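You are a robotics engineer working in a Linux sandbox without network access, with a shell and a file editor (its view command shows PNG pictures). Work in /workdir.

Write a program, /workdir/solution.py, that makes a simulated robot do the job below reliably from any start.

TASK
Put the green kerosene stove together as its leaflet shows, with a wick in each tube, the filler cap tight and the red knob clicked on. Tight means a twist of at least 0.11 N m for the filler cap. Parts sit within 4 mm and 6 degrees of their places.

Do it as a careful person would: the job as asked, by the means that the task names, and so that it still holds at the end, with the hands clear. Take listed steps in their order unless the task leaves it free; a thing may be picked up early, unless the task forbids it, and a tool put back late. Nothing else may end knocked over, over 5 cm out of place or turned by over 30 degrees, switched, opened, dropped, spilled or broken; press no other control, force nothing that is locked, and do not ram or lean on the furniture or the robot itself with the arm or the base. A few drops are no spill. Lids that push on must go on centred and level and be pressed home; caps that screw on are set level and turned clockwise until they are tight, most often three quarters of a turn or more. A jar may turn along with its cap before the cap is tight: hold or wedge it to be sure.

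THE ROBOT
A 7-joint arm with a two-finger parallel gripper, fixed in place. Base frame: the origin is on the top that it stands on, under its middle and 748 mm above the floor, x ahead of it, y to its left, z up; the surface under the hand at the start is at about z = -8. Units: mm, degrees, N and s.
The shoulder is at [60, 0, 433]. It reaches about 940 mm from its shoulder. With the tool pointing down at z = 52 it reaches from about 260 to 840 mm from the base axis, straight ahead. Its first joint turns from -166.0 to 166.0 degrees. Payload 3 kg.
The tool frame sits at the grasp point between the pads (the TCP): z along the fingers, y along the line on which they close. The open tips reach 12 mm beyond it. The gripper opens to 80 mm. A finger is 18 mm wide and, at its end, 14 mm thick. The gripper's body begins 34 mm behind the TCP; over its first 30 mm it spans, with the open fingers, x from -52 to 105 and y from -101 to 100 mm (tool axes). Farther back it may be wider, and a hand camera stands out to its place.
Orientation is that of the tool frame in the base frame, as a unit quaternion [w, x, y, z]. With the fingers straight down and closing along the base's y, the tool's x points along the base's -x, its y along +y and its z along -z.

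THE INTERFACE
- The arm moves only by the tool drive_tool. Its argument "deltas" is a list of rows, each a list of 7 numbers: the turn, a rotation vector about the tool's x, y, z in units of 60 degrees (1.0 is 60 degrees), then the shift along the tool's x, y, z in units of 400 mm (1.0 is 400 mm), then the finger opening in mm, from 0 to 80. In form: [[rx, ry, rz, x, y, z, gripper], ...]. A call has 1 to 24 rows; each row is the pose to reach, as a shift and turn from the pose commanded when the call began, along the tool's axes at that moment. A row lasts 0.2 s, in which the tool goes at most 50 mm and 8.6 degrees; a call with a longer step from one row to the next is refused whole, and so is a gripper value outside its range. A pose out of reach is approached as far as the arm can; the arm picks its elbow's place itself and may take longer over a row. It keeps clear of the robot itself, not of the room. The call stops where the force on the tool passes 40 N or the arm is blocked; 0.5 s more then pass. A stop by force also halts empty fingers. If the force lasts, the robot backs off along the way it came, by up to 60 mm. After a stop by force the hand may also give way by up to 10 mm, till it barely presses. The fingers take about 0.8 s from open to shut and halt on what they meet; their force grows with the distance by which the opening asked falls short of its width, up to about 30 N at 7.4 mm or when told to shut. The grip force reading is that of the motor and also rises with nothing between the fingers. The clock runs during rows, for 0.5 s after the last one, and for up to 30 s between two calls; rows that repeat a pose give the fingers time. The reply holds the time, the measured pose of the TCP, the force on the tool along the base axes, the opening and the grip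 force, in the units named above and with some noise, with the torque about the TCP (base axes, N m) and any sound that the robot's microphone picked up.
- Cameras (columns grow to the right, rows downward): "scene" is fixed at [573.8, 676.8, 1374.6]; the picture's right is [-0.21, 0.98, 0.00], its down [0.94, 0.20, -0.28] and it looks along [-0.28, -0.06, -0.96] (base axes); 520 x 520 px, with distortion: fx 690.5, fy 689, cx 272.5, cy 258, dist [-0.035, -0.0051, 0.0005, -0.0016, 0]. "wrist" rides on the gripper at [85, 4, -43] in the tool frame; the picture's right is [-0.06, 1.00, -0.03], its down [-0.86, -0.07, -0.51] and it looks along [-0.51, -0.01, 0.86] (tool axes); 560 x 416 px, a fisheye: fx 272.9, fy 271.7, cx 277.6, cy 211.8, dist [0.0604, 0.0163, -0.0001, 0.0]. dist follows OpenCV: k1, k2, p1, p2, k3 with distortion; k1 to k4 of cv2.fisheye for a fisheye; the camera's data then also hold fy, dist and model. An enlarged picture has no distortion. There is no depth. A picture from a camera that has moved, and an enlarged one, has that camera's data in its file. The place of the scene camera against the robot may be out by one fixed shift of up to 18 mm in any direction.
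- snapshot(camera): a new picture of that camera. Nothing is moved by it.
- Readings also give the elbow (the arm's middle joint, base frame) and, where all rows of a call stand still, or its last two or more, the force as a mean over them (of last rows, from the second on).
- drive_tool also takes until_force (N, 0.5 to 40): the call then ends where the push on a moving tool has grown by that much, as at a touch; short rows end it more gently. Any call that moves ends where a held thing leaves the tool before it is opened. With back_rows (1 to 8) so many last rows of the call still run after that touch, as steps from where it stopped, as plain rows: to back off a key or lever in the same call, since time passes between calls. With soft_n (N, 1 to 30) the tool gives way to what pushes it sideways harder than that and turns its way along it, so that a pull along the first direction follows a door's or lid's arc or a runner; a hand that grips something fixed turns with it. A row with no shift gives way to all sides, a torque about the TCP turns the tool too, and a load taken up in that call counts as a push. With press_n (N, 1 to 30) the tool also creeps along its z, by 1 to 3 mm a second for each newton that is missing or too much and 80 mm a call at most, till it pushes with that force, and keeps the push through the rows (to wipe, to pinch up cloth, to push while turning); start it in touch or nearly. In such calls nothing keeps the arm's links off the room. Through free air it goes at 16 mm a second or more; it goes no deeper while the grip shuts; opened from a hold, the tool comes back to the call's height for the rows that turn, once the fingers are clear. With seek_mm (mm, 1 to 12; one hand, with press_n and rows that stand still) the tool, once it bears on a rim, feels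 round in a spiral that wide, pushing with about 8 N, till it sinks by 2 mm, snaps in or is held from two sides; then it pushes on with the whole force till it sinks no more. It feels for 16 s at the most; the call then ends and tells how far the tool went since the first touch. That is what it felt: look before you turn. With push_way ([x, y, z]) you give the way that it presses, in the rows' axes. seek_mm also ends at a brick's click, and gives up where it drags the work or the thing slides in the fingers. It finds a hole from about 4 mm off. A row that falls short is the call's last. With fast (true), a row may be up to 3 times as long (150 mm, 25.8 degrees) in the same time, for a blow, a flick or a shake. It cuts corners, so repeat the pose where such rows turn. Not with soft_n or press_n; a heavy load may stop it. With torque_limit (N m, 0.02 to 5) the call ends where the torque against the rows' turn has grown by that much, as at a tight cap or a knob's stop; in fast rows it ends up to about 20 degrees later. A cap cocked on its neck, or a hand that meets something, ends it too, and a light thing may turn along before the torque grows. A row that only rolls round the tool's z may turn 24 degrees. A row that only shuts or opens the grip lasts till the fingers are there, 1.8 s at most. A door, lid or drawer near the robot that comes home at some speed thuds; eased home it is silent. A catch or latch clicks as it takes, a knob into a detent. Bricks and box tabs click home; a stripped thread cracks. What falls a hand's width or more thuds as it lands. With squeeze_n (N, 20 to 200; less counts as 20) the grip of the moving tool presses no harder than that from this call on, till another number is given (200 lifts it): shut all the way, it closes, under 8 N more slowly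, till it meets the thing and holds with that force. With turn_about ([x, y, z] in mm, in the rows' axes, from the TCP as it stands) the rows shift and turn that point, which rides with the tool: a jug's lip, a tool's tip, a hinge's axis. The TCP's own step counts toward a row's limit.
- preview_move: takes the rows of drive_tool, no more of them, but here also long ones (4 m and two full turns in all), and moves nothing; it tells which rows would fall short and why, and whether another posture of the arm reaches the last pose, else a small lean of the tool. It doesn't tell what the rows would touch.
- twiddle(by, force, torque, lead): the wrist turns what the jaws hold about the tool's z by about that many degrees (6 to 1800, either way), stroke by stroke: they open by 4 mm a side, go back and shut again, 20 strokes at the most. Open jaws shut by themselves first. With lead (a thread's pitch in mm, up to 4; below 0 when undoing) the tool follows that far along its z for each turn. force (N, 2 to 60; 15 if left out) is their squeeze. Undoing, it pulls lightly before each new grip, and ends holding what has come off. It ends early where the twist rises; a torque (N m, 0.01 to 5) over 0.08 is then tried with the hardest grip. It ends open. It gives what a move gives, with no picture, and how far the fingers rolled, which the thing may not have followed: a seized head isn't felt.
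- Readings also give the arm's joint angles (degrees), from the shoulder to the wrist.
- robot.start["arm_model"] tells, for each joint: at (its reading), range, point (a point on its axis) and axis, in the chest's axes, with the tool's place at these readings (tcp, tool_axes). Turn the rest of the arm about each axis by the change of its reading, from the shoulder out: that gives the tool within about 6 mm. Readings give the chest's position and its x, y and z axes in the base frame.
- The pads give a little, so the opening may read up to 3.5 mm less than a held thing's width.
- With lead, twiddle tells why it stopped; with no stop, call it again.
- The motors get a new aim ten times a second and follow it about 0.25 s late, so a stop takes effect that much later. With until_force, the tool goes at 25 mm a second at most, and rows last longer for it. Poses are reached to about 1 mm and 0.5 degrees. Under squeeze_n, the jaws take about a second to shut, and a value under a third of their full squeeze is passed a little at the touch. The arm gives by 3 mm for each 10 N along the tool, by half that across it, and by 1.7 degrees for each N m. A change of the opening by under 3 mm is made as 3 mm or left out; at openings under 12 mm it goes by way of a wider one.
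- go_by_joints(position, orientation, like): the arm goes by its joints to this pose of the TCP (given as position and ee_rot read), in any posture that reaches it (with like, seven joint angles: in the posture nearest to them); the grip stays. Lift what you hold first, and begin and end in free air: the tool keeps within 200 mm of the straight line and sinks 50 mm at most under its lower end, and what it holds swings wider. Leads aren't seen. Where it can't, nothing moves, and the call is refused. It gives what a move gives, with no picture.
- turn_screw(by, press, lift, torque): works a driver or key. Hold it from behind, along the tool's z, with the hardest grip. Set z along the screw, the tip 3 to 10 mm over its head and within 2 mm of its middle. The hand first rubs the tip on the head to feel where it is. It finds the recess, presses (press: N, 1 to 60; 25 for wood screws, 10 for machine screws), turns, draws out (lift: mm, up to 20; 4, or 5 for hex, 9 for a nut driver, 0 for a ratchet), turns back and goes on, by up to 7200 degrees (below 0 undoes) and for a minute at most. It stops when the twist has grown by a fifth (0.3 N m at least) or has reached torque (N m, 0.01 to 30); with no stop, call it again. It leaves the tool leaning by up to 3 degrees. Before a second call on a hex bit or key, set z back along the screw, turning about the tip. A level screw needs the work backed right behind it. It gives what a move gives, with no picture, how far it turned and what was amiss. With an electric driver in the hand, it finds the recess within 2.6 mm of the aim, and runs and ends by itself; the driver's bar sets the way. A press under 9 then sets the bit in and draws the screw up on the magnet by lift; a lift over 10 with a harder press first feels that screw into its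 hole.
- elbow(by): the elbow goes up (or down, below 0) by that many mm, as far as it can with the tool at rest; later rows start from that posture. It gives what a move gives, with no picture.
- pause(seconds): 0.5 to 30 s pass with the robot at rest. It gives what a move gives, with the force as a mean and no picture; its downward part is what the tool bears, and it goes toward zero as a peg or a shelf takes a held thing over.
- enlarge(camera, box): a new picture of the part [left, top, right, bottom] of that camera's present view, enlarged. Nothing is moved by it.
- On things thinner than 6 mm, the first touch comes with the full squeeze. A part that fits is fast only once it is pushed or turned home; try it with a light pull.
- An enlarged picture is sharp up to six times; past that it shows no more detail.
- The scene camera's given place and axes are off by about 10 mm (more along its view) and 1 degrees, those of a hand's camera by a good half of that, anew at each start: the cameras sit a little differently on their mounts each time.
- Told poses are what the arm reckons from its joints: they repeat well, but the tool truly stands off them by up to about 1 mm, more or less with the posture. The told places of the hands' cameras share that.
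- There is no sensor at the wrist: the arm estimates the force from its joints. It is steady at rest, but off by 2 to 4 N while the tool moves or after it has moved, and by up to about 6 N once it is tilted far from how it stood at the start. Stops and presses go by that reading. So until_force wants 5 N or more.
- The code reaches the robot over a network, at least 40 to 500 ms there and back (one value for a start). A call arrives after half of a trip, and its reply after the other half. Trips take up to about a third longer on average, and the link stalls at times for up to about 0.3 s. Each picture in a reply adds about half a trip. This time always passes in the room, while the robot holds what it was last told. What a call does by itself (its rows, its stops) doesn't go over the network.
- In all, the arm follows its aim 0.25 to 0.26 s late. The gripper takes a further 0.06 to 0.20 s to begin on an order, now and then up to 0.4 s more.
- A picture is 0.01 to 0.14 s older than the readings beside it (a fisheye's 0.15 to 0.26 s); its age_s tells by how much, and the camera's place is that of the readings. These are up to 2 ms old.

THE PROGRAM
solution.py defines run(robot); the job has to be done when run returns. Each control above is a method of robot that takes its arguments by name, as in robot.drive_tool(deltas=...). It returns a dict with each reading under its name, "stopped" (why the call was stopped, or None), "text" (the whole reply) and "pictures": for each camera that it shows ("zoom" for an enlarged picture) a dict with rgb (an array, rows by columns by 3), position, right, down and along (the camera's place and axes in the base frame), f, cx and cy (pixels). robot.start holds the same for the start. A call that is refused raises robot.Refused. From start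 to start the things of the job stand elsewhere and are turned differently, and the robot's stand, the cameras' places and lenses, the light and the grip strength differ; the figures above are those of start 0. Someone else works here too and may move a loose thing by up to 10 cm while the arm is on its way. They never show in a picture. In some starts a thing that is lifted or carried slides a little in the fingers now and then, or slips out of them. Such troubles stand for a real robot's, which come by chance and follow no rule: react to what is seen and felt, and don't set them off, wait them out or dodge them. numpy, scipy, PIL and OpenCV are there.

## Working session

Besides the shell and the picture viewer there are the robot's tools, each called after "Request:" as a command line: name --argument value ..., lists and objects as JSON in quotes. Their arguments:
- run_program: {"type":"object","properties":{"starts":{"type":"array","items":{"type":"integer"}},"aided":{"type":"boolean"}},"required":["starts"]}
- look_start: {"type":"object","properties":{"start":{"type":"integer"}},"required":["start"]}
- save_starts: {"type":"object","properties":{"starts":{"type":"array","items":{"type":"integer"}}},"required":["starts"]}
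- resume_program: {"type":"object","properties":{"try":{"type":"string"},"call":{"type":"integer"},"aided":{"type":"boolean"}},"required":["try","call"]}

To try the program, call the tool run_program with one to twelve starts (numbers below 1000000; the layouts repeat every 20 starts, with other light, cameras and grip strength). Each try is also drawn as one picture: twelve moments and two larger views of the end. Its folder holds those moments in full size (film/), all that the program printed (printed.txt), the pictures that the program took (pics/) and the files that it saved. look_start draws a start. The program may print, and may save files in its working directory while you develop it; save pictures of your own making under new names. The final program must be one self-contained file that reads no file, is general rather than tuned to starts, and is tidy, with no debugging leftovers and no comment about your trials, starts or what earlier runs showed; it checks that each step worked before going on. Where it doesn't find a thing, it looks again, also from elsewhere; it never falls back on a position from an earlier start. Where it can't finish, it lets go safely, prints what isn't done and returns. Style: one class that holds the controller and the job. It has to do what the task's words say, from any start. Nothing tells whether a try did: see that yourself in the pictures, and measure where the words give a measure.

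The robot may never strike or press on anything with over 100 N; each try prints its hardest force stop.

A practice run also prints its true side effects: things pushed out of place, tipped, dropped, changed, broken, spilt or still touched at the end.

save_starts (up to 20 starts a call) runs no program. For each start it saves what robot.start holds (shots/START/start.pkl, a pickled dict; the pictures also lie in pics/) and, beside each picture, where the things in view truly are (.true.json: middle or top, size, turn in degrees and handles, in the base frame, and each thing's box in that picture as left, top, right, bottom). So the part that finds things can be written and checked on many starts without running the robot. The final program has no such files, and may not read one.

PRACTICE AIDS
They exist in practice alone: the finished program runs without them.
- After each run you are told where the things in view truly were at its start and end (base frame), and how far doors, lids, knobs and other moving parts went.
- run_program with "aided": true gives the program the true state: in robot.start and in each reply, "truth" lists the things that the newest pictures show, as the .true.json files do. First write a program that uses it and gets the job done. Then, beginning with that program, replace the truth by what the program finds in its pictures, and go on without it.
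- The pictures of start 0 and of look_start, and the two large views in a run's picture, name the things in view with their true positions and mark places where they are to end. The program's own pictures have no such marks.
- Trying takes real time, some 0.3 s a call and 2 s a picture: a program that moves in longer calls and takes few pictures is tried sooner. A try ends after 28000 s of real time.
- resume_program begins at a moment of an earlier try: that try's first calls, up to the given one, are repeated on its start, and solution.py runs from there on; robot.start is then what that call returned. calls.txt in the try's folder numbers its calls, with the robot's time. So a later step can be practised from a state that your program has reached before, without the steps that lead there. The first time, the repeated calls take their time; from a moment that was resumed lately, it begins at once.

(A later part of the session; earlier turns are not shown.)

```bash
cd /workdir && cat src/1_head.py
```

```text
"""Puts the kerosene stove together in the leaflet's order.

Lengths are in mm and angles in degrees; a pose is a 4 x 4 matrix in the base frame.
"""
import re
from itertools import product
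from types import SimpleNamespace

import cv2
import numpy as np
from numpy.linalg import inv, norm
from scipy.optimize import least_squares
from scipy.spatial import KDTree
from scipy.spatial.transform import Rotation


def polar(radius, angle):
    return radius * np.array([np.cos(np.radians(angle)), np.sin(np.radians(angle))])


def drum(radius, low, high, edges, at=(0.0, 0.0), bore=0.0):
    """An upright cylinder. Edges names what shows: (t)op, (f)oot, (s)ides, the bore's (T)op and (F)oot."""
    return SimpleNamespace(radius=radius, low=low, high=high, edges=edges, at=np.array(at), bore=bore)


def grasp(tips, width, mirror, aside=0.0, floor=0.0):
    """How high the finger tips hold a part and across what width, about which height this is mirrored for a
    grip from below, how far off the part's axis they hold, and how low they may go on the stove."""
    return SimpleNamespace(tips=tips, width=width, mirror=mirror, aside=aside, floor=floor)


# The stove at its nominal size; each part's origin is the middle of its foot.
TUBES = [polar(34.43, 60 * k) for k in range(6)]
SOCKETS = [polar(88, 90 + 120 * k) for k in range(3)]
NECK = polar(86, -90)
SPINDLE = polar(86.7, 30)
HOLDER_FLOOR = 5.8
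SHAPES = {
    "tank": [drum(107.1, 0, 56.3, "t"), drum(61.0, 60, 67.6, "t"), drum(56.9, 60, 71.5, "t"),
             drum(45.2, 72, 79.2, "t"), drum(43.0, 72, 83.5, "t"),
             drum(20.5, 84, 98.5, "t"), drum(16.9, 84, 103.4, "t"),
             drum(10.6, 60, 72.4, "t", NECK), drum(8.24, 73, 73.65, "t", NECK),
             drum(2.93, 60, 77.7, "t", SPINDLE)]
            + [d for at in TUBES for d in (drum(7.77, 84, 115.6, "t", at, 7), drum(5.98, 114, 114.6, "t", at))]
            + [d for at in SOCKETS for d in (drum(8.9, 60, 75.6, "t", at, 7), drum(5.03, 73, 73.5, "t", at))],
    "cap": [drum(14.9, 0, 14.0, "tfsF", bore=11.9), drum(12.9, 14, 16.0, "t")],
    "knob": [drum(13.2, 0, 14.0, "fsF", bore=4.5), drum(13.45, 14, 14.7, "t"), drum(10.45, 14.7, 17.8, "t")],
    "wick": [drum(5.45, 1.0, 16.1, "tfs"), drum(5.25, 16.1, 53.2, "ts")],
    "held wick": [drum(5.45, 1.6, 16.1, "tfs"), drum(5.3, 16.1, 53, "s"), drum(4.6, 53, 54, "t")],
    "stored wick": [drum(6.4, 0, 20.2, "t"), drum(5.3, 20.2, 53.2, "ts")],
    "inner": [drum(22.6, 0, 84.8, "tfsTF", bore=20.9)],
    "spreader": [drum(17.7, 0, 8.0, "f"), drum(28.8, 8, 10.0, "tf"), drum(27.95, 10, 11.8, "t"),
                 drum(7.5, 12, 26.9, "ts"), drum(6.5, 26.9, 27.85, "t")],
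    "outer": [drum(47.2, 0, 100.0, "tfsTF", bore=45.45)],
    "shield": [drum(63.9, 0, 114.6, "tfsTF", bore=62.0)],
    "stand": [drum(96.55, 121, 130, "tfTF", bore=75.6)] + [drum(4.0, 2, 121, "fs", at) for at in SOCKETS],
}
BARS = [(np.r_[polar(44, a) + polar(side, a + 90), 143], np.r_[polar(94, a) + polar(side, a + 90), 143])
        for a in (90, 210, 330) for side in (-3, 3)]
RIMS = {"tank": [(107.1, 56.3), (61, 67.6)], "cap": [(14.2, 14.5)], "knob": [(13.3, 14.5)],
        "stored wick": [(5.3, 53.0)], "inner": [(22.8, 84.8)], "spreader": [(28.7, 10)],
        "outer": [(47.4, 100)], "shield": [(64.1, 114.6)], "stand": [(96.55, 128), (75.6, 126)]}
GRASPS = {"cap": grasp(6.5, 29.4, 7.5, floor=73), "knob": grasp(7, 26.4, 8, floor=72.5),
          "wick": grasp(38, 10.6, 27, floor=117), "inner": grasp(67, 45.2, 42.4, floor=139),
          "spreader": grasp(14, 15, 9), "outer": grasp(91, 1.8, 50, 46.3, floor=172.7),
          "shield": grasp(105, 1.9, 57.3, 63, floor=173), "stand": grasp(118, 21, 125.5, 86.1, floor=176)}
GRASPS_FROM_BELOW = {**GRASPS, "spreader": grasp(-1.5, 57.6, 9)}
INNER_BY_WALL = grasp(77, 2.5, 42.4, 21.5)
SLEEVES = ("inner", "outer", "shield")

# The leaflet's steps: each part and its seat in the tank's frame.
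STEPS = ([("cap", (*NECK, 63.5)), ("knob", (*SPINDLE, 66))] + [("wick", (*at, 83.5)) for at in TUBES]
         + [("inner", (0, 0, 83.5)), ("spreader", (0, 0, 159.3)), ("outer", (0, 0, 71.5)),
            ("shield", (0, 0, 60)), ("stand", (0, 0, 60))])
# How far over its seat a part is still clear of everything, and from how far over it the seat guides it.
ENTRIES = {"cap": (17, 6), "knob": (17, 6), "wick": (37, 22), "inner": (59, 18), "spreader": (15, 4),
           "outer": (20, 11), "shield": (20, 10), "stand": (22, 12)}
TIGHT = 0.11
NAMES = {"cap": "filler cap", "knob": "red knob", "wick": "wick", "inner": "inner sleeve", "spreader": "spreader",
         "outer": "outer sleeve", "shield": "heat shield", "stand": "pot stand", "tank": "tank"}

SHOULDER = np.array([60.0, 0.0, 433.0])
ARM_REACH = (216, 706)
STEEP = 149
PITCHES = (-54, 28)
PLATE = np.array(list(product(range(-170, 171, 20), repeat=2)))


# ---------------------------------------------------------------- geometry

def cheapest(options):
    """Of some tuples that begin with a cost, the one that costs least."""
    return min(options, key=lambda option: option[0])


def wrap(angle):
    return (angle + 180) % 360 - 180


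def unit(v):
    return v / np.maximum(norm(v, axis=-1, keepdims=True), 1e-9)


def bearing(v):
    return float(np.degrees(np.arctan2(v[1], v[0])))


def frame(place=(0, 0, 0), turn=(0, 0, 0)):
    """The pose at this place, turned by this rotation vector."""
    pose = np.eye(4)
    pose[:3, :3] = Rotation.from_rotvec(turn, degrees=True).as_matrix()
    pose[:3, 3] = place
    return pose


def spin(angle):
    return frame(turn=(0, 0, angle))


def turn_of(pose):
    return Rotation.from_matrix(pose[:3, :3]).as_rotvec(degrees=True)


def upended(pose, height):
    """The pose turned over about this height of its own."""
    return pose @ frame((0, 0, 2 * height), (0, 180, 0))


def tilt_of(pose):
    return float(np.degrees(np.arccos(np.clip(pose[2, 2], -1, 1))))


def carry(pose, points):
    return np.asarray(points, float) @ pose[:3, :3].T + pose[:3, 3]


def raised(pose, by):
    return frame((0, 0, by)) @ pose


def at_least(pose, height):
    return raised(pose, max(0, height - pose[2, 3]))


def apart(one, other):
    return float(norm(one[:3, 3] - other[:3, 3]))


def turned(offsets, angle):
    return np.array(offsets) @ spin(angle)[:2, :2].T


# ---------------------------------------------------------------- the arm and the hand

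def downward(place, heading, pitch=0.0, roll=0.0):
    """The tool with its fingers down and leaning towards the heading by the pitch; its camera trails."""
    pose = frame(place)
    pose[:3, :3] = Rotation.from_euler("ZYX", [heading, -pitch, roll], degrees=True).as_matrix() * [-1, 1, -1]
    return pose


def heading_of(tool):
    return bearing([tool[1, 1] - tool[0, 0], -tool[0, 1] - tool[1, 0]])


def azimuth(place):
    return bearing(place[:2] - SHOULDER[:2])


def around_base(around, radius, height):
    return np.r_[SHOULDER[:2] + polar(radius, around), height]


def distance_out(place):
    return float(norm(place[:2] - SHOULDER[:2]))


def wrist_turn(tool):
    """About how far the last joint stands from the middle of its range."""
    return wrap(heading_of(tool) - azimuth(tool[:3, 3]) - 45)


def wrist_of(tool):
    """Where the wrist's joints meet, in the tool's frame."""
    return np.r_[88 * unit(carry(inv(tool), SHOULDER)[:2]), -207]


def reach_of(tool):
    """The way from the shoulder to the wrist."""
    return carry(tool, wrist_of(tool)) - SHOULDER


def reachable(tool):
    reach = reach_of(tool)
    return ARM_REACH[0] < norm(reach) < ARM_REACH[1] and norm(reach[:2]) > 130 and abs(wrist_turn(tool)) < 150


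def eased(tool):
    """The pose, leaning outward as far as the wrist needs to keep its distance from the shoulder."""
    lean = frame(tool[:3, 3], np.r_[polar(1, azimuth(tool[:3, 3]) + 90), 0]) @ frame(-tool[:3, 3])
    while norm(reach_of(tool)) < ARM_REACH[0]:
        tool = lean @ tool
    return tool


def in_rows(start, poses):
    """The poses, eased, with more between those that are too far apart for one row."""
    rows = [start]
    for pose in map(eased, poses):
        last, change = rows[-1], inv(rows[-1]) @ pose
        count = int(max(norm(change[:3, 3]) / 48, norm(turn_of(change)) / 8.2)) + 1
        rows += [last @ frame(t * change[:3, 3], t * turn_of(change)) for t in np.arange(1, count + 1) / count]
    return rows[1:]


def path(start, end, step):
    """Poses on an arc round the base, turning the way that the last joint's range allows."""
    places = np.array([(azimuth(p[:3, 3]), distance_out(p[:3, 3]), p[2, 3]) for p in (start, end)])
    change = places[1] - places[0]
    length = norm(change * (np.radians(places[:, 1].max()), 1, 1))
    swing = wrist_turn(end) - wrist_turn(start) + change[0]
    first, last = [turn_of(inv(downward((0, 0, 0), heading_of(p))) @ p) for p in (start, end)]
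    count = int(max(length / step, np.hypot(swing, norm(last - first)) / 7.2)) + 1
    return [downward(around_base(*places[0] + t * change), heading_of(start) + t * swing)
            @ frame(turn=(1 - t) * first + t * last) for t in np.arange(1, count + 1) / count]


def long_path(start, end, step):
    """Like path, but a tool that leans far stands up for the way between, so that the wrist doesn't flip over."""
    stops = [start] + [downward(p[:3, 3], heading_of(p)) for p in (start, end) if tilt_of(p) < STEEP] + [end]
    return [pose for one, other in zip(stops, stops[1:]) for pose in path(one, other, step)]


def finger_boxes(opening):
    """The fingers as boxes (middle, half size) in the tool's frame."""
    return [box for side in (-1, 1) for box in (((0, side * (opening / 2 + 7), 3), (9, 7, 9)),
                                                ((0, side * (opening / 2 + 12), -11), (10, 9, 5)),
                                                ((0, side * (opening / 2 + 18), -25), (10, 9, 9)))]


def body_boxes(tool):
    """The hand's body, its camera, the wrist and the forearm's end, likewise."""
    wrist, reach = wrist_of(tool), reach_of(tool)
    elbow = SHOULDER + reach / 2 + (0, 0, np.sqrt(max(355 ** 2 - reach @ reach / 4, 0)))
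    return [((0, 0, -52), (20, 101, 18)), ((0, 0, -90), (28, 101, 20)), ((-36, 0, -78), (16, 16, 32)),
            ((63, 0, -79), (47, 20, 32)), ((0, 0, -195), (50, 50, 85)), (wrist - (0, 0, 33), (55, 55, 90)),
            (wrist + 110 * unit(carry(inv(tool), elbow) - wrist), (50, 50, 50))]


def tips_height(tool, opening):
    return carry(tool, list(product((-9, 9), (-opening / 2 - 14, opening / 2 + 14), [12])))[:, 2].min()


def box_points(middle, half, spacing):
    axes = [np.linspace(-h, h, int(2 * h / spacing) + 2) for h in half]
    return middle + np.stack(np.meshgrid(*axes), axis=-1).reshape(-1, 3)


def crowding(tool, opening, points, table):
    """A cost for how near the hand comes to the points or the table; from about 10 on, it touches."""
    local = carry(inv(tool), points)
    cost = 0.0
    for boxes, wanted, floor in ((finger_boxes(opening), 8, table), (body_boxes(tool), 25, table + 3)):
        for middle, half in boxes:
            room = (np.abs(local - middle) - half).max(1).min(initial=99)
            lowest = carry(tool, middle)[2] - np.abs(tool[2, :3]) @ half
            cost += 4 * max(0, 1 - room / wanted) + 3 * max(0, 2 - room) + 6 * max(0, floor - lowest)
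    return cost


def righting(held):
    """A cost for the work of getting a part upright that is held like this; over a table, the hand leans only so far."""
    slant, pitch = 180 - tilt_of(held), bearing(-held[2::-2, 2])
    left = tilt_of(downward((0, 0, 0), 0, np.clip(pitch, *PITCHES)) @ held)
    return min(slant, 30) / 4 + left / 4 + 10 * ((slant > 30) + (left > 45) + (left > 101))


def inside(points, region):
    """How far each point lies within the region's outline, seen from above."""
    edge = cv2.convexHull(np.float32(region[:, :2]))
    return np.array([cv2.pointPolygonTest(edge, point[:2], True) for point in points])


def skyline(tops, spread):
    """A function that tells the greatest height within the spread of some points."""
    def cells(points):
        return tuple(np.clip(np.round(points[:, :2].T / 5).astype(int) + 300, 0, 599))

    heights = np.full((600, 600), -99, np.float32)
    np.maximum.at(heights, cells(tops), tops[:, 2])
    heights = cv2.dilate(heights, cv2.getStructuringElement(cv2.MORPH_ELLIPSE, (2 * (spread // 5) + 1,) * 2))
    return lambda points: heights[cells(points)]


def columns(tops, floor):
    """Fills the space under these points, as the hand comes from above."""
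    points = np.vstack([tops - [0, 0, depth] for depth in range(0, 300, 15)])
    return points[points[:, 2] > floor]
```

```bash
cd /workdir && cat src/2_vision.py
```

```text
# ---------------------------------------------------------------- pictures

def camera_pose(picture):
    pose = frame(picture["position"])
    axes = np.array([picture["right"], picture["down"], picture["along"]]).T
    pose[:3, :3] = Rotation.from_matrix(axes).as_matrix()
    return pose


def make_view(picture, fix):
    """A picture with its camera's pose, put right by the mount's error."""
    told = camera_pose(picture)
    image = cv2.GaussianBlur(picture["rgb"].astype(np.float32), (0, 0), 0.8)
    return SimpleNamespace(lens=picture, image=image, told=told, pose=told @ fix, screens=[],
                           clear=np.ones(image.shape[:2], np.float32))


def project(view, points):
    lens = view.lens
    local = (np.asarray(points, float) - view.pose[:3, 3]) @ view.pose[:3, :3]
    if lens.get("model") == "fisheye":
        off = np.maximum(norm(local[..., :2], axis=-1, keepdims=True), 1e-9)
        angle = np.arctan2(off, local[..., 2:])
        flat = local[..., :2] / off * angle * np.polyval(np.r_[lens["dist"][::-1], 1], angle ** 2)
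    else:
        flat = local[..., :2] / np.maximum(local[..., 2:], 1e-3)
    return flat * [lens["f"], lens.get("fy", lens["f"])] + [lens["cx"], lens["cy"]]


def blank_hand(view, tool, opening):
    """Marks the parts of the view that the hand covers or the fisheye leaves dark."""
    body = [((0, y, -42), (24, 10, 10)) for y in range(-90, 91, 20)]
    for middle, half in finger_boxes(opening) + body:
        pixels = np.clip(project(view, carry(tool, box_points(middle, half, 12))), -9999, 9999)
        cv2.fillConvexPoly(view.clear, cv2.convexHull(np.int32(pixels.round())), 0)
    if view.lens.get("model") == "fisheye":
        middle = int(view.lens["cx"]), int(view.lens["cy"])
        view.clear *= cv2.circle(np.zeros_like(view.clear), middle, int(1.05 * view.lens["f"]), 1, -1)


def sample(image, pixels):
    """The image's values at an array of pixels; zero outside the image."""
    grid = np.clip(pixels, -9, 9999).reshape(1, -1, 2).astype(np.float32)
    values = [cv2.remap(image, grid[:, k:k + 30000], None, cv2.INTER_LINEAR) for k in range(0, grid.shape[1], 30000)]
    return np.hstack(values).reshape(pixels.shape[:-1] + image.shape[2:])


def slopes(image):
    """The colour gradient's structure tensor (xx, xy, yy) at each pixel."""
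    gx, gy = cv2.Sobel(image, -1, 1, 0) / 8, cv2.Sobel(image, -1, 0, 1) / 8
    return np.dstack([(gx * gx).sum(2), (gx * gy).sum(2), (gy * gy).sum(2)])


def edginess(tensor, nx, ny):
    """From 0 to 1: how clearly the colour changes along this normal and not across it."""
    xx, xy, yy = tensor[..., 0], tensor[..., 1], tensor[..., 2]
    along = np.maximum(xx * (nx * nx) + xy * (2 * nx * ny) + yy * (ny * ny), 0)
    excess = np.maximum(np.sqrt(along) - 1.5 * np.sqrt(np.maximum(xx + yy - along, 0)), 0)
    return excess / (excess + 2)


def colour_at(view, pose, radius):
    """The median colour of a disc about the pose's origin."""
    disc = [np.r_[polar(radius * np.sqrt(k / 40), 137.5 * k), 0] for k in range(40)]
    return np.median(sample(view.image, project(view, carry(pose, disc))), axis=0) + 1


# ---------------------------------------------------------------- outlines

def model_of(shape, scale, fitted=()):
    """A shape at its size, with the upper edges of the parts fitted to it, given as (kind, seat)."""
    covers = [drum(d.radius, d.low + seat[2], d.high + seat[2], set(d.edges) & set("tT"), d.at + seat[:2], d.bore)
              for kind, seat in fitted for d in SHAPES[kind]]
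    bare = [d for d in SHAPES[shape] if not any(norm(c.at - d.at) < 1 and not c.bore and c.radius > d.radius
                                                and c.low < d.high < c.high for c in covers)]
    return SimpleNamespace(shape=shape, drums=bare + covers, lines=BARS if shape == "stand" else [], scale=scale)


def circle(at, radius, height, count):
    return np.c_[at + polar(radius, np.arange(count) * 360 / count).T, np.full(count, height)]


def hull_of(model, pose):
    """Points on the model's rims and bars."""
    points = [circle(d.at, radius, height, int(radius) + 6) for d in model.drums
              for radius in {d.radius, d.bore or d.radius} for height in (d.low, d.high)]
    return carry(pose, model.scale * np.vstack(points + [np.linspace(*line, 8) for line in model.lines]))


def ball_of(model, pose):
    """The middle and the radius of a ball around the model."""
    hull = hull_of(model, np.eye(4))
    middle = np.r_[0, 0, hull[:, 2].max() / 2]
    return carry(pose, middle), norm(hull - middle, axis=1).max()


def hidden(view, points, model, pose):
    """Which points lie behind the model; a point inside one of its cylinders isn't hidden by that one."""
    points = carry(inv(pose), points) / model.scale
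    ray = carry(inv(pose), view.pose[:3, 3]) / model.scale - points
    flat = np.maximum((ray[:, :2] ** 2).sum(1), 1e-9)
    rise = np.where(np.abs(ray[:, 2]) < 1e-6, 1e-6, ray[:, 2])
    out = np.zeros(len(points), bool)
    for d in model.drums:
        off = points[:, :2] - d.at
        middle = -(off * ray[:, :2]).sum(1) / flat
        outer, inner = [np.sqrt(np.maximum(middle ** 2 - ((off ** 2).sum(1) - radius ** 2) / flat, 0))
                        for radius in (d.radius - 0.05, d.bore * 1.002)]
        levels = np.sort([(d.low - points[:, 2]) / rise, (d.high - points[:, 2]) / rise], axis=0)
        for near, far in [(-outer, -inner), (inner, outer)] if d.bore else [(-outer, outer)]:
            enter, leave = np.maximum(middle + near, levels[0]), np.minimum(middle + far, levels[1])
            out |= (leave > enter + 1e-6) & (enter > -1e-6)
    return out


def outline(model, pose, view, screened=True):
    """The model's edges that the view can see, as points and tangents in the model's frame."""
    eye = carry(inv(pose), view.pose[:3, 3]) / model.scale
    points, tangents, lines = [], [], list(model.lines)
    for d in model.drums:
        count = int(np.clip(2.5 * d.radius, 24, 96))
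        for edge, (radius, height) in zip("tfTF", product((d.radius, d.bore), (d.high, d.low))):
            if edge in d.edges:
                points.append(circle(d.at, radius, height, count))
                tangents.append(carry(spin(90), circle(0, 1, 0, count)))
        away = norm(eye[:2] - d.at)
        if "s" in d.edges and away > 1.3 * d.radius:
            for side in (-1, 1):
                at = d.at + polar(d.radius, bearing(eye[:2] - d.at) + side * np.degrees(np.arccos(d.radius / away)))
                lines.append((np.r_[at, d.low], np.r_[at, d.high]))
    for start, end in lines:
        count = int(np.clip(norm(np.cross(end - start, unit(eye - start))) / 1.5, 2, 24))
        points.append(start + np.outer((np.arange(count) + 0.5) / count, end - start))
        tangents.append(np.tile(unit(end - start), (count, 1)))
    points, tangents = model.scale * np.vstack(points), np.vstack(tangents)
    placed = carry(pose, points)
    seen = (sample(view.clear, project(view, placed)) > 0.99) | (not screened)
    for screen in view.screens * screened + [(model, pose)]:
        seen &= ~hidden(view, placed, *screen)
    return points[seen], tangents[seen]


def normals(view, points, tangents):
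    pixels = project(view, points)
    along = unit(project(view, points + 0.05 * tangents) - pixels)
    return pixels, np.stack([along[..., 1], -along[..., 0]], axis=-1)


def match(view, model, pose, trials, blur=0.0):
    """How well the outline, as seen at this pose, lies on edges at each of the trial poses."""
    points, tangents = outline(model, pose, view)
    if len(points) < 12:
        return np.zeros(len(trials))
    tensor = slopes(cv2.GaussianBlur(view.image, (0, 0), blur) * np.sqrt(1 + blur) if blur else view.image)
    scores = []
    for batch in np.array_split(np.array(trials), len(trials) // 1000 + 1):
        turns = batch[:, :3, :3].transpose(0, 2, 1)
        pixels, normal = normals(view, points @ turns + batch[:, None, :3, 3], tangents @ turns)
        scores.append(edginess(sample(tensor, pixels), normal[..., 0], normal[..., 1]).mean(1))
    return np.concatenate(scores)


def find_edges(view, model, pose, reach):
    """Pairs each point of the outline with the nearest clear edge within reach (pixels)."""
    points, tangents = outline(model, pose, view)
    if not len(points):
        return SimpleNamespace(points=points, pixels=np.zeros((0, 2)), normal=np.zeros((0, 2)), weight=np.zeros(0))
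    pixels, normal = normals(view, carry(pose, points), tangents @ pose[:3, :3].T)
    steps = np.arange(-reach - 1, reach + 1.1, 0.5)
    across = pixels[:, None] + normal[:, None] * steps[:, None]
    along = (normal[:, ::-1] * [-1, 1])[:, None]
    profile = sum(sample(view.image, across + k * along) for k in (-1.5, 0, 1.5)) / 3
    slope = norm(profile[:, 2:] - profile[:, :-2], axis=2)
    before, here, after, steps = slope[:, :-2], slope[:, 1:-1], slope[:, 2:], steps[2:-2]
    merit = ((here >= before) & (here > after)) * here / (here + 6) * np.exp(-(steps / reach) ** 2)
    best = np.arange(len(points)), merit.argmax(1)
    bend = np.minimum(before[best] - 2 * here[best] + after[best], -1e-6)
    shift = steps[best[1]] + np.clip(0.25 * (before[best] - after[best]) / bend, -0.5, 0.5)
    weight = (merit[best] > 0) * np.clip((here[best] - 1) / 4, 0, 1)
    return SimpleNamespace(points=points, pixels=pixels + normal * shift[:, None], normal=normal, weight=weight)


def misses(view, pose, edges):
    return ((project(view, carry(pose, edges.points)) - edges.pixels) * edges.normal).sum(1)


def soft_misses(view, pose, edges):
    miss = misses(view, pose, edges)
    return edges.weight * np.sign(miss) * np.sqrt(np.log1p((miss / 0.7) ** 2))


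def support(view, model, pose, within=1.2):
    """The share of the visible outline that lies on an edge."""
    edges = find_edges(view, model, pose, 2.5 * within)
    if len(edges.points) < 12:
        return 0.0
    return float(np.mean((np.abs(misses(view, pose, edges)) < within) * np.minimum(3 * edges.weight, 1)))


def refine(views, model, pose, give, pivot=None, reaches=(4, 2.5, 2)):
    """Fits the pose to the edges; give is how far it may shift along and turn about the pivot's axes."""
    pivot = pose if pivot is None else pivot
    change = np.zeros(6)

    def moved(x):
        return pivot @ frame((x * give)[:3], (x * give)[3:]) @ inv(pivot) @ pose

    for reach in reaches:
        found = [(view, find_edges(view, model, moved(change), reach)) for view in views]
        change = least_squares(lambda x: np.concatenate([soft_misses(v, moved(x), e) for v, e in found] + [x]),
                               change, max_nfev=15).x
    return moved(change)


def refit(view, model, pose, trials, give, pivot=None):
    """Like refine, with the support; the best of the trial poses is taken instead where it fits clearly better."""
    scores = match(view, model, pose, trials, 1.5) - [apart(trial, pose) / 1000 for trial in trials]
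    near, far = [refine([view], model, start, give, pivot, (6, 4, 2.5, 2)) for start in (pose, trials[scores.argmax()])]
    near, far = (near, support(view, model, near)), (far, support(view, model, far))
    return far if far[1] > near[1] + 0.08 else near


# ---------------------------------------------------------------- searching

def ground_grid(low, high, step):
    return np.dstack(np.meshgrid(np.arange(low[0], high[0], step), np.arange(low[1], high[1], step)))


def shifted(image, by):
    return cv2.warpAffine(image, np.array([[1, 0, -by[0]], [0, 1, -by[1]]], float), image.shape[1::-1])


def rim_map(views, grid, rims):
    """For each place of the grid, how well the views show level circles (radius, height) about it."""
    step = grid[0, 1, 0] - grid[0, 0, 0]
    total, count = np.zeros((2,) + grid.shape[:2], np.float32)
    for view in views:
        for radius, height in rims:
            level = np.dstack([grid, np.full(grid.shape[:2], height)])
            rows, cols = np.nonzero(sample(view.clear, project(view, level[::8, ::8])))
            if not len(rows):
                continue
            part = np.s_[max(8 * rows.min() - 8, 0):8 * rows.max() + 9, max(8 * cols.min() - 8, 0):8 * cols.max() + 9]
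            pixels = project(view, level[part])
            coarse = step * view.lens["f"] / abs(view.pose[2, 3] - height)
            image = cv2.GaussianBlur(view.image, (0, 0), 0.5 * coarse) if coarse > 1.5 else view.image
            seen = cv2.erode(np.float32(sample(view.clear, pixels) > 0.99), np.ones((3, 3)))
            tensor = slopes(sample(image, pixels)) * seen[..., None]
            for angle in np.arange(16) * 180 / 16:
                nx, ny = polar(1, angle).tolist()
                edge = edginess(tensor, nx, ny)
                for side in (-1, 1):
                    total[part] += shifted(edge, polar(side * radius / step, angle))
                    count[part] += shifted(seen, polar(side * radius / step, angle))
    return total / np.maximum(count, 32 * len(rims) * min(len(views), 1.5))


def peaks(score, grid, spacing, most):
    """The best places of a map, as (score, place), no two of them close together."""
    score, found = score.copy(), []
    for _ in range(most):
        best = np.unravel_index(score.argmax(), score.shape)
        found.append((float(score[best]), grid[best]))
        score[norm(grid - grid[best], axis=2) < spacing] = 0
    return found


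def best_pattern(score, grid, patterns):
    """Which pattern of offsets gathers the most from the map, and where: (score, index, place)."""
    step, found = grid[0, 1, 0] - grid[0, 0, 0], []
    for index, offsets in enumerate(patterns):
        total = sum(shifted(score, offset / step) for offset in offsets) / len(offsets)
        found.append((float(total.max()), index, grid[np.unravel_index(total.argmax(), total.shape)]))
    return max(found, key=lambda f: f[0])


def has_colour(view, model, pose):
    """Whether what stands at this pose has the colour that tells the part from others of its size."""
    if model.shape not in ("cap", "knob", "spreader"):
        return True
    radius, height = model.scale * np.array(RIMS[model.shape][0])
    red, green, blue = np.log(colour_at(view, pose @ frame((0, 0, height)), 0.85 * radius))
    if model.shape == "cap":
        return 2 * green - red - blue > 0.05
    if model.shape == "knob":
        return red - green > 0.3 and 2 * green - red - blue < -0.05
    return red - blue < 0.4


def stand_up(view, model, foot):
    """The best upright pose of a model with its foot near this place, and how well the view bears it out."""
    pose = frame(foot)
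    turns = {"tank": 360, "stand": 120}.get(model.shape, 0)
    if turns:
        pose = refine([view], model, pose, (2, 2, 0, 0, 0, 0), reaches=(5, 3))
        sectors = [[pose @ spin(start + a) for a in range(15)] for start in range(0, turns, 15)]
        pose = pose @ spin(np.argmax([match(view, model, trials[7], trials, 1) for trials in sectors]))
    pose = refine([view], model, pose, (2, 2, 0, 0, 0, 2 * bool(turns)))
    return pose, support(view, model, pose)


def rims_of(model, level):
    return [(radius * model.scale, level + height * model.scale) for radius, height in RIMS[model.shape]]


def spot(view, model, near, span, most=3):
    """The upright things of this shape that a view shows around a place, as (pose, support), best first."""
    rims = rims_of(model, near[2])
    grid = ground_grid(near[:2] - span - rims[0][0], near[:2] + span + rims[0][0], 0.8)
    found = [stand_up(view, model, np.r_[place, near[2]])
             for _, place in peaks(rim_map([view], grid, rims), grid, 10, most)]
    return sorted([f for f in found if has_colour(view, model, f[0])], key=lambda f: -f[1])


def relief(views, grid, table):
    """Points over the table where the views agree on some texture."""
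    step, level = grid[0, 1, 0] - grid[0, 0, 0], np.dstack([grid, np.full(grid.shape[:2], table)])
    layers = []
    for view in views:
        pixels = project(view, level)
        flat = np.log(sample(view.image, pixels) + 15)
        seen = cv2.erode(np.float32(sample(view.clear, pixels) > 0.99), np.ones((13, 13)))
        layers.append(np.dstack([(flat - cv2.GaussianBlur(flat, (0, 0), 3)) * seen[..., None], seen]))
    heights, scores = np.arange(0, 280, 5.0), []
    for height in heights:
        total = squares = 0
        for view, layer in zip(views, layers):
            shrink = 1 - height / (view.pose[2, 3] - table)
            warp = np.c_[shrink * np.eye(2), (1 - shrink) * (view.pose[:2, 3] - grid[0, 0]) / step]
            layer = cv2.warpAffine(layer, warp, grid.shape[1::-1])
            total, squares = total + layer, squares + layer ** 2
        power, count = squares[..., :3].sum(2), np.maximum(total[..., 3], 3)
        shared = ((total[..., :3] ** 2).sum(2) - power) / (count - 1)
        scores.append(cv2.blur(shared, (5, 5)) / (cv2.blur(power, (5, 5)) + 0.003 * count))
    scores = np.array(scores)
    top = ((scores > np.maximum(0.5, 0.93 * scores.max(0))) * heights[:, None, None]).max(0)
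    return np.dstack([grid, table + top])[::2, ::2][top[::2, ::2] > 12]


def with_boards(points, table):
    """Adds the whole rectangle of each tall, leaning board, of which the points hold only the print."""
    rest = points[points[:, 2] > table + 40]
    while len(tall := rest[rest[:, 2] > table + 170]) > 60:
        middle = tall[KDTree(tall).query_ball_point(tall, 150, return_length=True).argmax()]
        close = norm(rest[:, :2] - middle[:2], axis=1) < 330
        near, rest, planes = rest[close], rest[~close], []
        for heading, lean in product(range(360), range(10, 30, 2)):
            board = frame(middle, (0, 0, heading)) @ frame(turn=(0, lean, 0))
            counts, depths = np.histogram((near - middle) @ board[:3, 0], 20, (-40, 40))
            counts = np.convolve(counts, (1, 2, 1), "same")
            planes.append((-counts.max(), board @ frame((depths[counts.argmax()] + 2, 0, 0))))
        board = cheapest(planes)[1]
        local = carry(inv(board), near)
        upper = local[(np.abs(local[:, 0]) < 8) & (near[:, 2] > table + 125)]
        if len(upper) > 200:
            (_, left, _), (_, right, top) = np.percentile(upper, (0.5, 99.5), axis=0)
            sheet = carry(board, box_points((0, (left + right) / 2, top - 125), (0, (right - left) / 2 + 25, 140), 8))
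            points = np.vstack([points, sheet[sheet[:, 2] > table]])
    return points


# ---------------------------------------------------------------- parts that have fallen

def novelty(earlier, views, grid, height):
    """For each place of the grid, how much the views show there that earlier ones from the same places did not."""
    level, total, count = np.dstack([grid, np.full(grid.shape[:2], height)]), 0, 0.5
    for pair in zip(earlier, views):
        old, new = [np.sqrt(slopes(np.log(sample(v.image, project(v, level)) + 25))[..., ::2].sum(2)) for v in pair]
        gain = np.maximum(new - 1.3 * cv2.dilate(old, np.ones((3, 3))) - 0.02, 0)
        weight = cv2.erode(sample(pair[1].clear, project(pair[1], level)), np.ones((9, 9)))
        weight = weight * np.exp(-(norm(grid - pair[1].pose[:2, 3], axis=2) / 450) ** 2)
        total, count = total + weight * gain / (gain + 0.02), count + weight
    return total / count


def edge_maps(view, shrink):
    """Coarse maps of the view's edges, one for each of 12 directions; clutter counts for less."""
    tensor, spread = slopes(view.image), np.ones((2 * int(shrink) + 1,) * 2)
    maps = [cv2.blur(edginess(tensor, *polar(1, angle).tolist()), (3, 3)) for angle in range(0, 180, 15)]
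    maps = np.array([cv2.resize(cv2.dilate(edges, spread), None, fx=1 / shrink, fy=1 / shrink,
                                interpolation=cv2.INTER_AREA) for edges in maps])
    return maps - 0.6 * maps.mean(0)


def rough_poses(views, model, near, table):
    """For each way that the model's axis may point, the pose near this place that fits best; best first."""
    middle, radius = ball_of(model, frame(near))
    places = box_points(middle + (0, 0, 15), (30 + radius / 2, 30 + radius / 2, 25 + radius / 2), radius / 13)
    layers, found = [], []
    for view in views:
        shrink = view.lens["f"] * radius / norm(middle - view.pose[:3, 3]) / 16
        layers.append((view, shrink, edge_maps(view, shrink), (project(view, places) + 0.5) / shrink - 0.5))
    for k in range(240):
        axis = np.r_[polar(np.degrees(np.arccos(1 - k / 119.5)), 137.5 * k), 0]
        pose, total = frame(middle, axis) @ frame(near - middle), 0
        for view, shrink, maps, cells in layers:
            points, tangents = outline(model, pose, view, screened=False)
            pixels, normal = normals(view, carry(pose, points[::2]), tangents[::2] @ pose[:3, :3].T)
            score = sum(shifted(maps[round(bearing(way) / 15) % 12], offset)
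                        for way, offset in zip(normal, (pixels - project(view, middle)) / shrink))
            total += sample(score, cells) / len(pixels)
        total[places[:, 2] - middle[2] + hull_of(model, pose)[:, 2].min() < table - radius / 5] = 0
        found.append((-total.max(), frame(places[total.argmax()] - middle) @ pose))
    return [pose for _, pose in sorted(found, key=lambda f: f[0])]


def polish(views, model, pose):
    """Fits a rough pose in all its freedoms; gives it with its support."""
    radius, noise = ball_of(model, pose)[1], np.random.default_rng(0).uniform(-1, 1, (400, 6))
    for size in (1, 0.6, 0.35):
        if model.shape == "stand":
            pose = max((pose @ spin(angle) for angle in range(0, 120, 4)),
                       key=lambda p: sum(support(view, model, p, 4) for view in views))
        pivot = frame(ball_of(model, pose)[0])
        trials = [pose] + [pivot @ frame(x[:3] * radius / 14, x[3:] * 9) @ inv(pivot) @ pose for x in size * noise]
        pose = trials[sum(match(view, model, pose, trials, 3 * size) for view in views).argmax()]
    pose = refine(views, model, pose, (2, 2, 2, 3, 3, 3), pivot, (6, 4, 2.5, 2))
    return pose, np.mean(sorted(support(view, model, pose, 1.8) for view in views)[1:])


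def rested(model, pose, table):
    """The pose, put level and on the table if it is very nearly so."""
    middle = ball_of(model, pose)[0]
    if hull_of(model, pose)[:, 2].min() > table + 4:
        return pose
    if abs(pose[2, 2]) > 0.998:
        pose = frame(middle, np.degrees(np.cross(pose[:3, 2], (0, 0, pose[2, 2])))) @ frame(-middle) @ pose
    return raised(pose, table - hull_of(model, pose)[:, 2].min())


def spot_fallen(views, model, near, table, known):
    """Where else than at the known poses the views show a part, whichever way up, as (pose, support), best first."""
    starts = []
    for pose in rough_poses(views, model, near, table):
        if (all(tilt_of(inv(other) @ pose) > 25 for other in starts)
                and all(norm(ball_of(model, pose)[0] - ball_of(model, other)[0]) > 15 for other in known)
                and sum(has_colour(view, model, pose) for view in views) >= len(views) / 2):
            starts.append(pose)
    return sorted((polish(views, model, pose) for pose in starts[:5]), key=lambda f: -f[1])


# ---------------------------------------------------------------- the camera's mount

def spot_bare_tank(view, near):
    """The tank's pose and size as one view suggests them, and how well that fits."""
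    grid = ground_grid(near - 100, near + 100, 0.7)
    tubes = cv2.GaussianBlur(rim_map([view], grid, [(7.6, 108), (5.9, 107)]), (0, 0), 0.8)
    trials = [(size, angle) for size in np.arange(0.84, 1.16, 0.02) for angle in np.arange(0, 60, 1.5)]
    _, index, place = best_pattern(tubes, grid, [size * turned(TUBES, angle) for size, angle in trials])
    size, angle = trials[index]
    model = model_of("tank", size)
    poses = [refine([view], model, frame(np.r_[place, 108 - 115.6 * size], (0, 0, angle + 60 * k)),
                    (3, 3, 5, 1, 1, 2)) for k in range(6)]
    pose = max(poses, key=lambda p: support(view, model, p))
    return pose, size, support(view, model, pose)


def solve_mount(views, sightings):
    """The camera mount's error and the tank's pose and size that agree with all views."""
    edges = [find_edges(v, model_of("tank", size), pose, 2) for v, (pose, size, _) in zip(views, sightings)]
    for found, (_, size, _) in zip(edges, sightings):
        found.points = found.points / size

    def unpack(x):
        return frame(x[:3], x[3:6]), frame(x[6:9], (0, 0, x[9])), x[10] / 100

    def residuals(x):
        fix, pose, scale = unpack(x)
        out = [x[:6] / [6, 6, 6, 1, 1, 1], x[11:] / 0.08]
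        for view, found, stray in zip(views, edges, x[11:].reshape(-1, 3)):
            view.pose = frame(stray) @ view.told @ fix
            out.append(found.weight * misses(view, pose @ np.diag([scale, scale, scale, 1]), found))
        return np.concatenate(out)

    pose, size, _ = sightings[0]
    start = np.r_[np.zeros(6), pose[:3, 3], bearing(pose[:, 0]), 100 * size, np.zeros(3 * len(views))]
    result = least_squares(residuals, least_squares(residuals, start).x, loss="soft_l1", f_scale=0.5)
    return unpack(result.x) + (float(np.abs(result.x[11:]).max()),)
```

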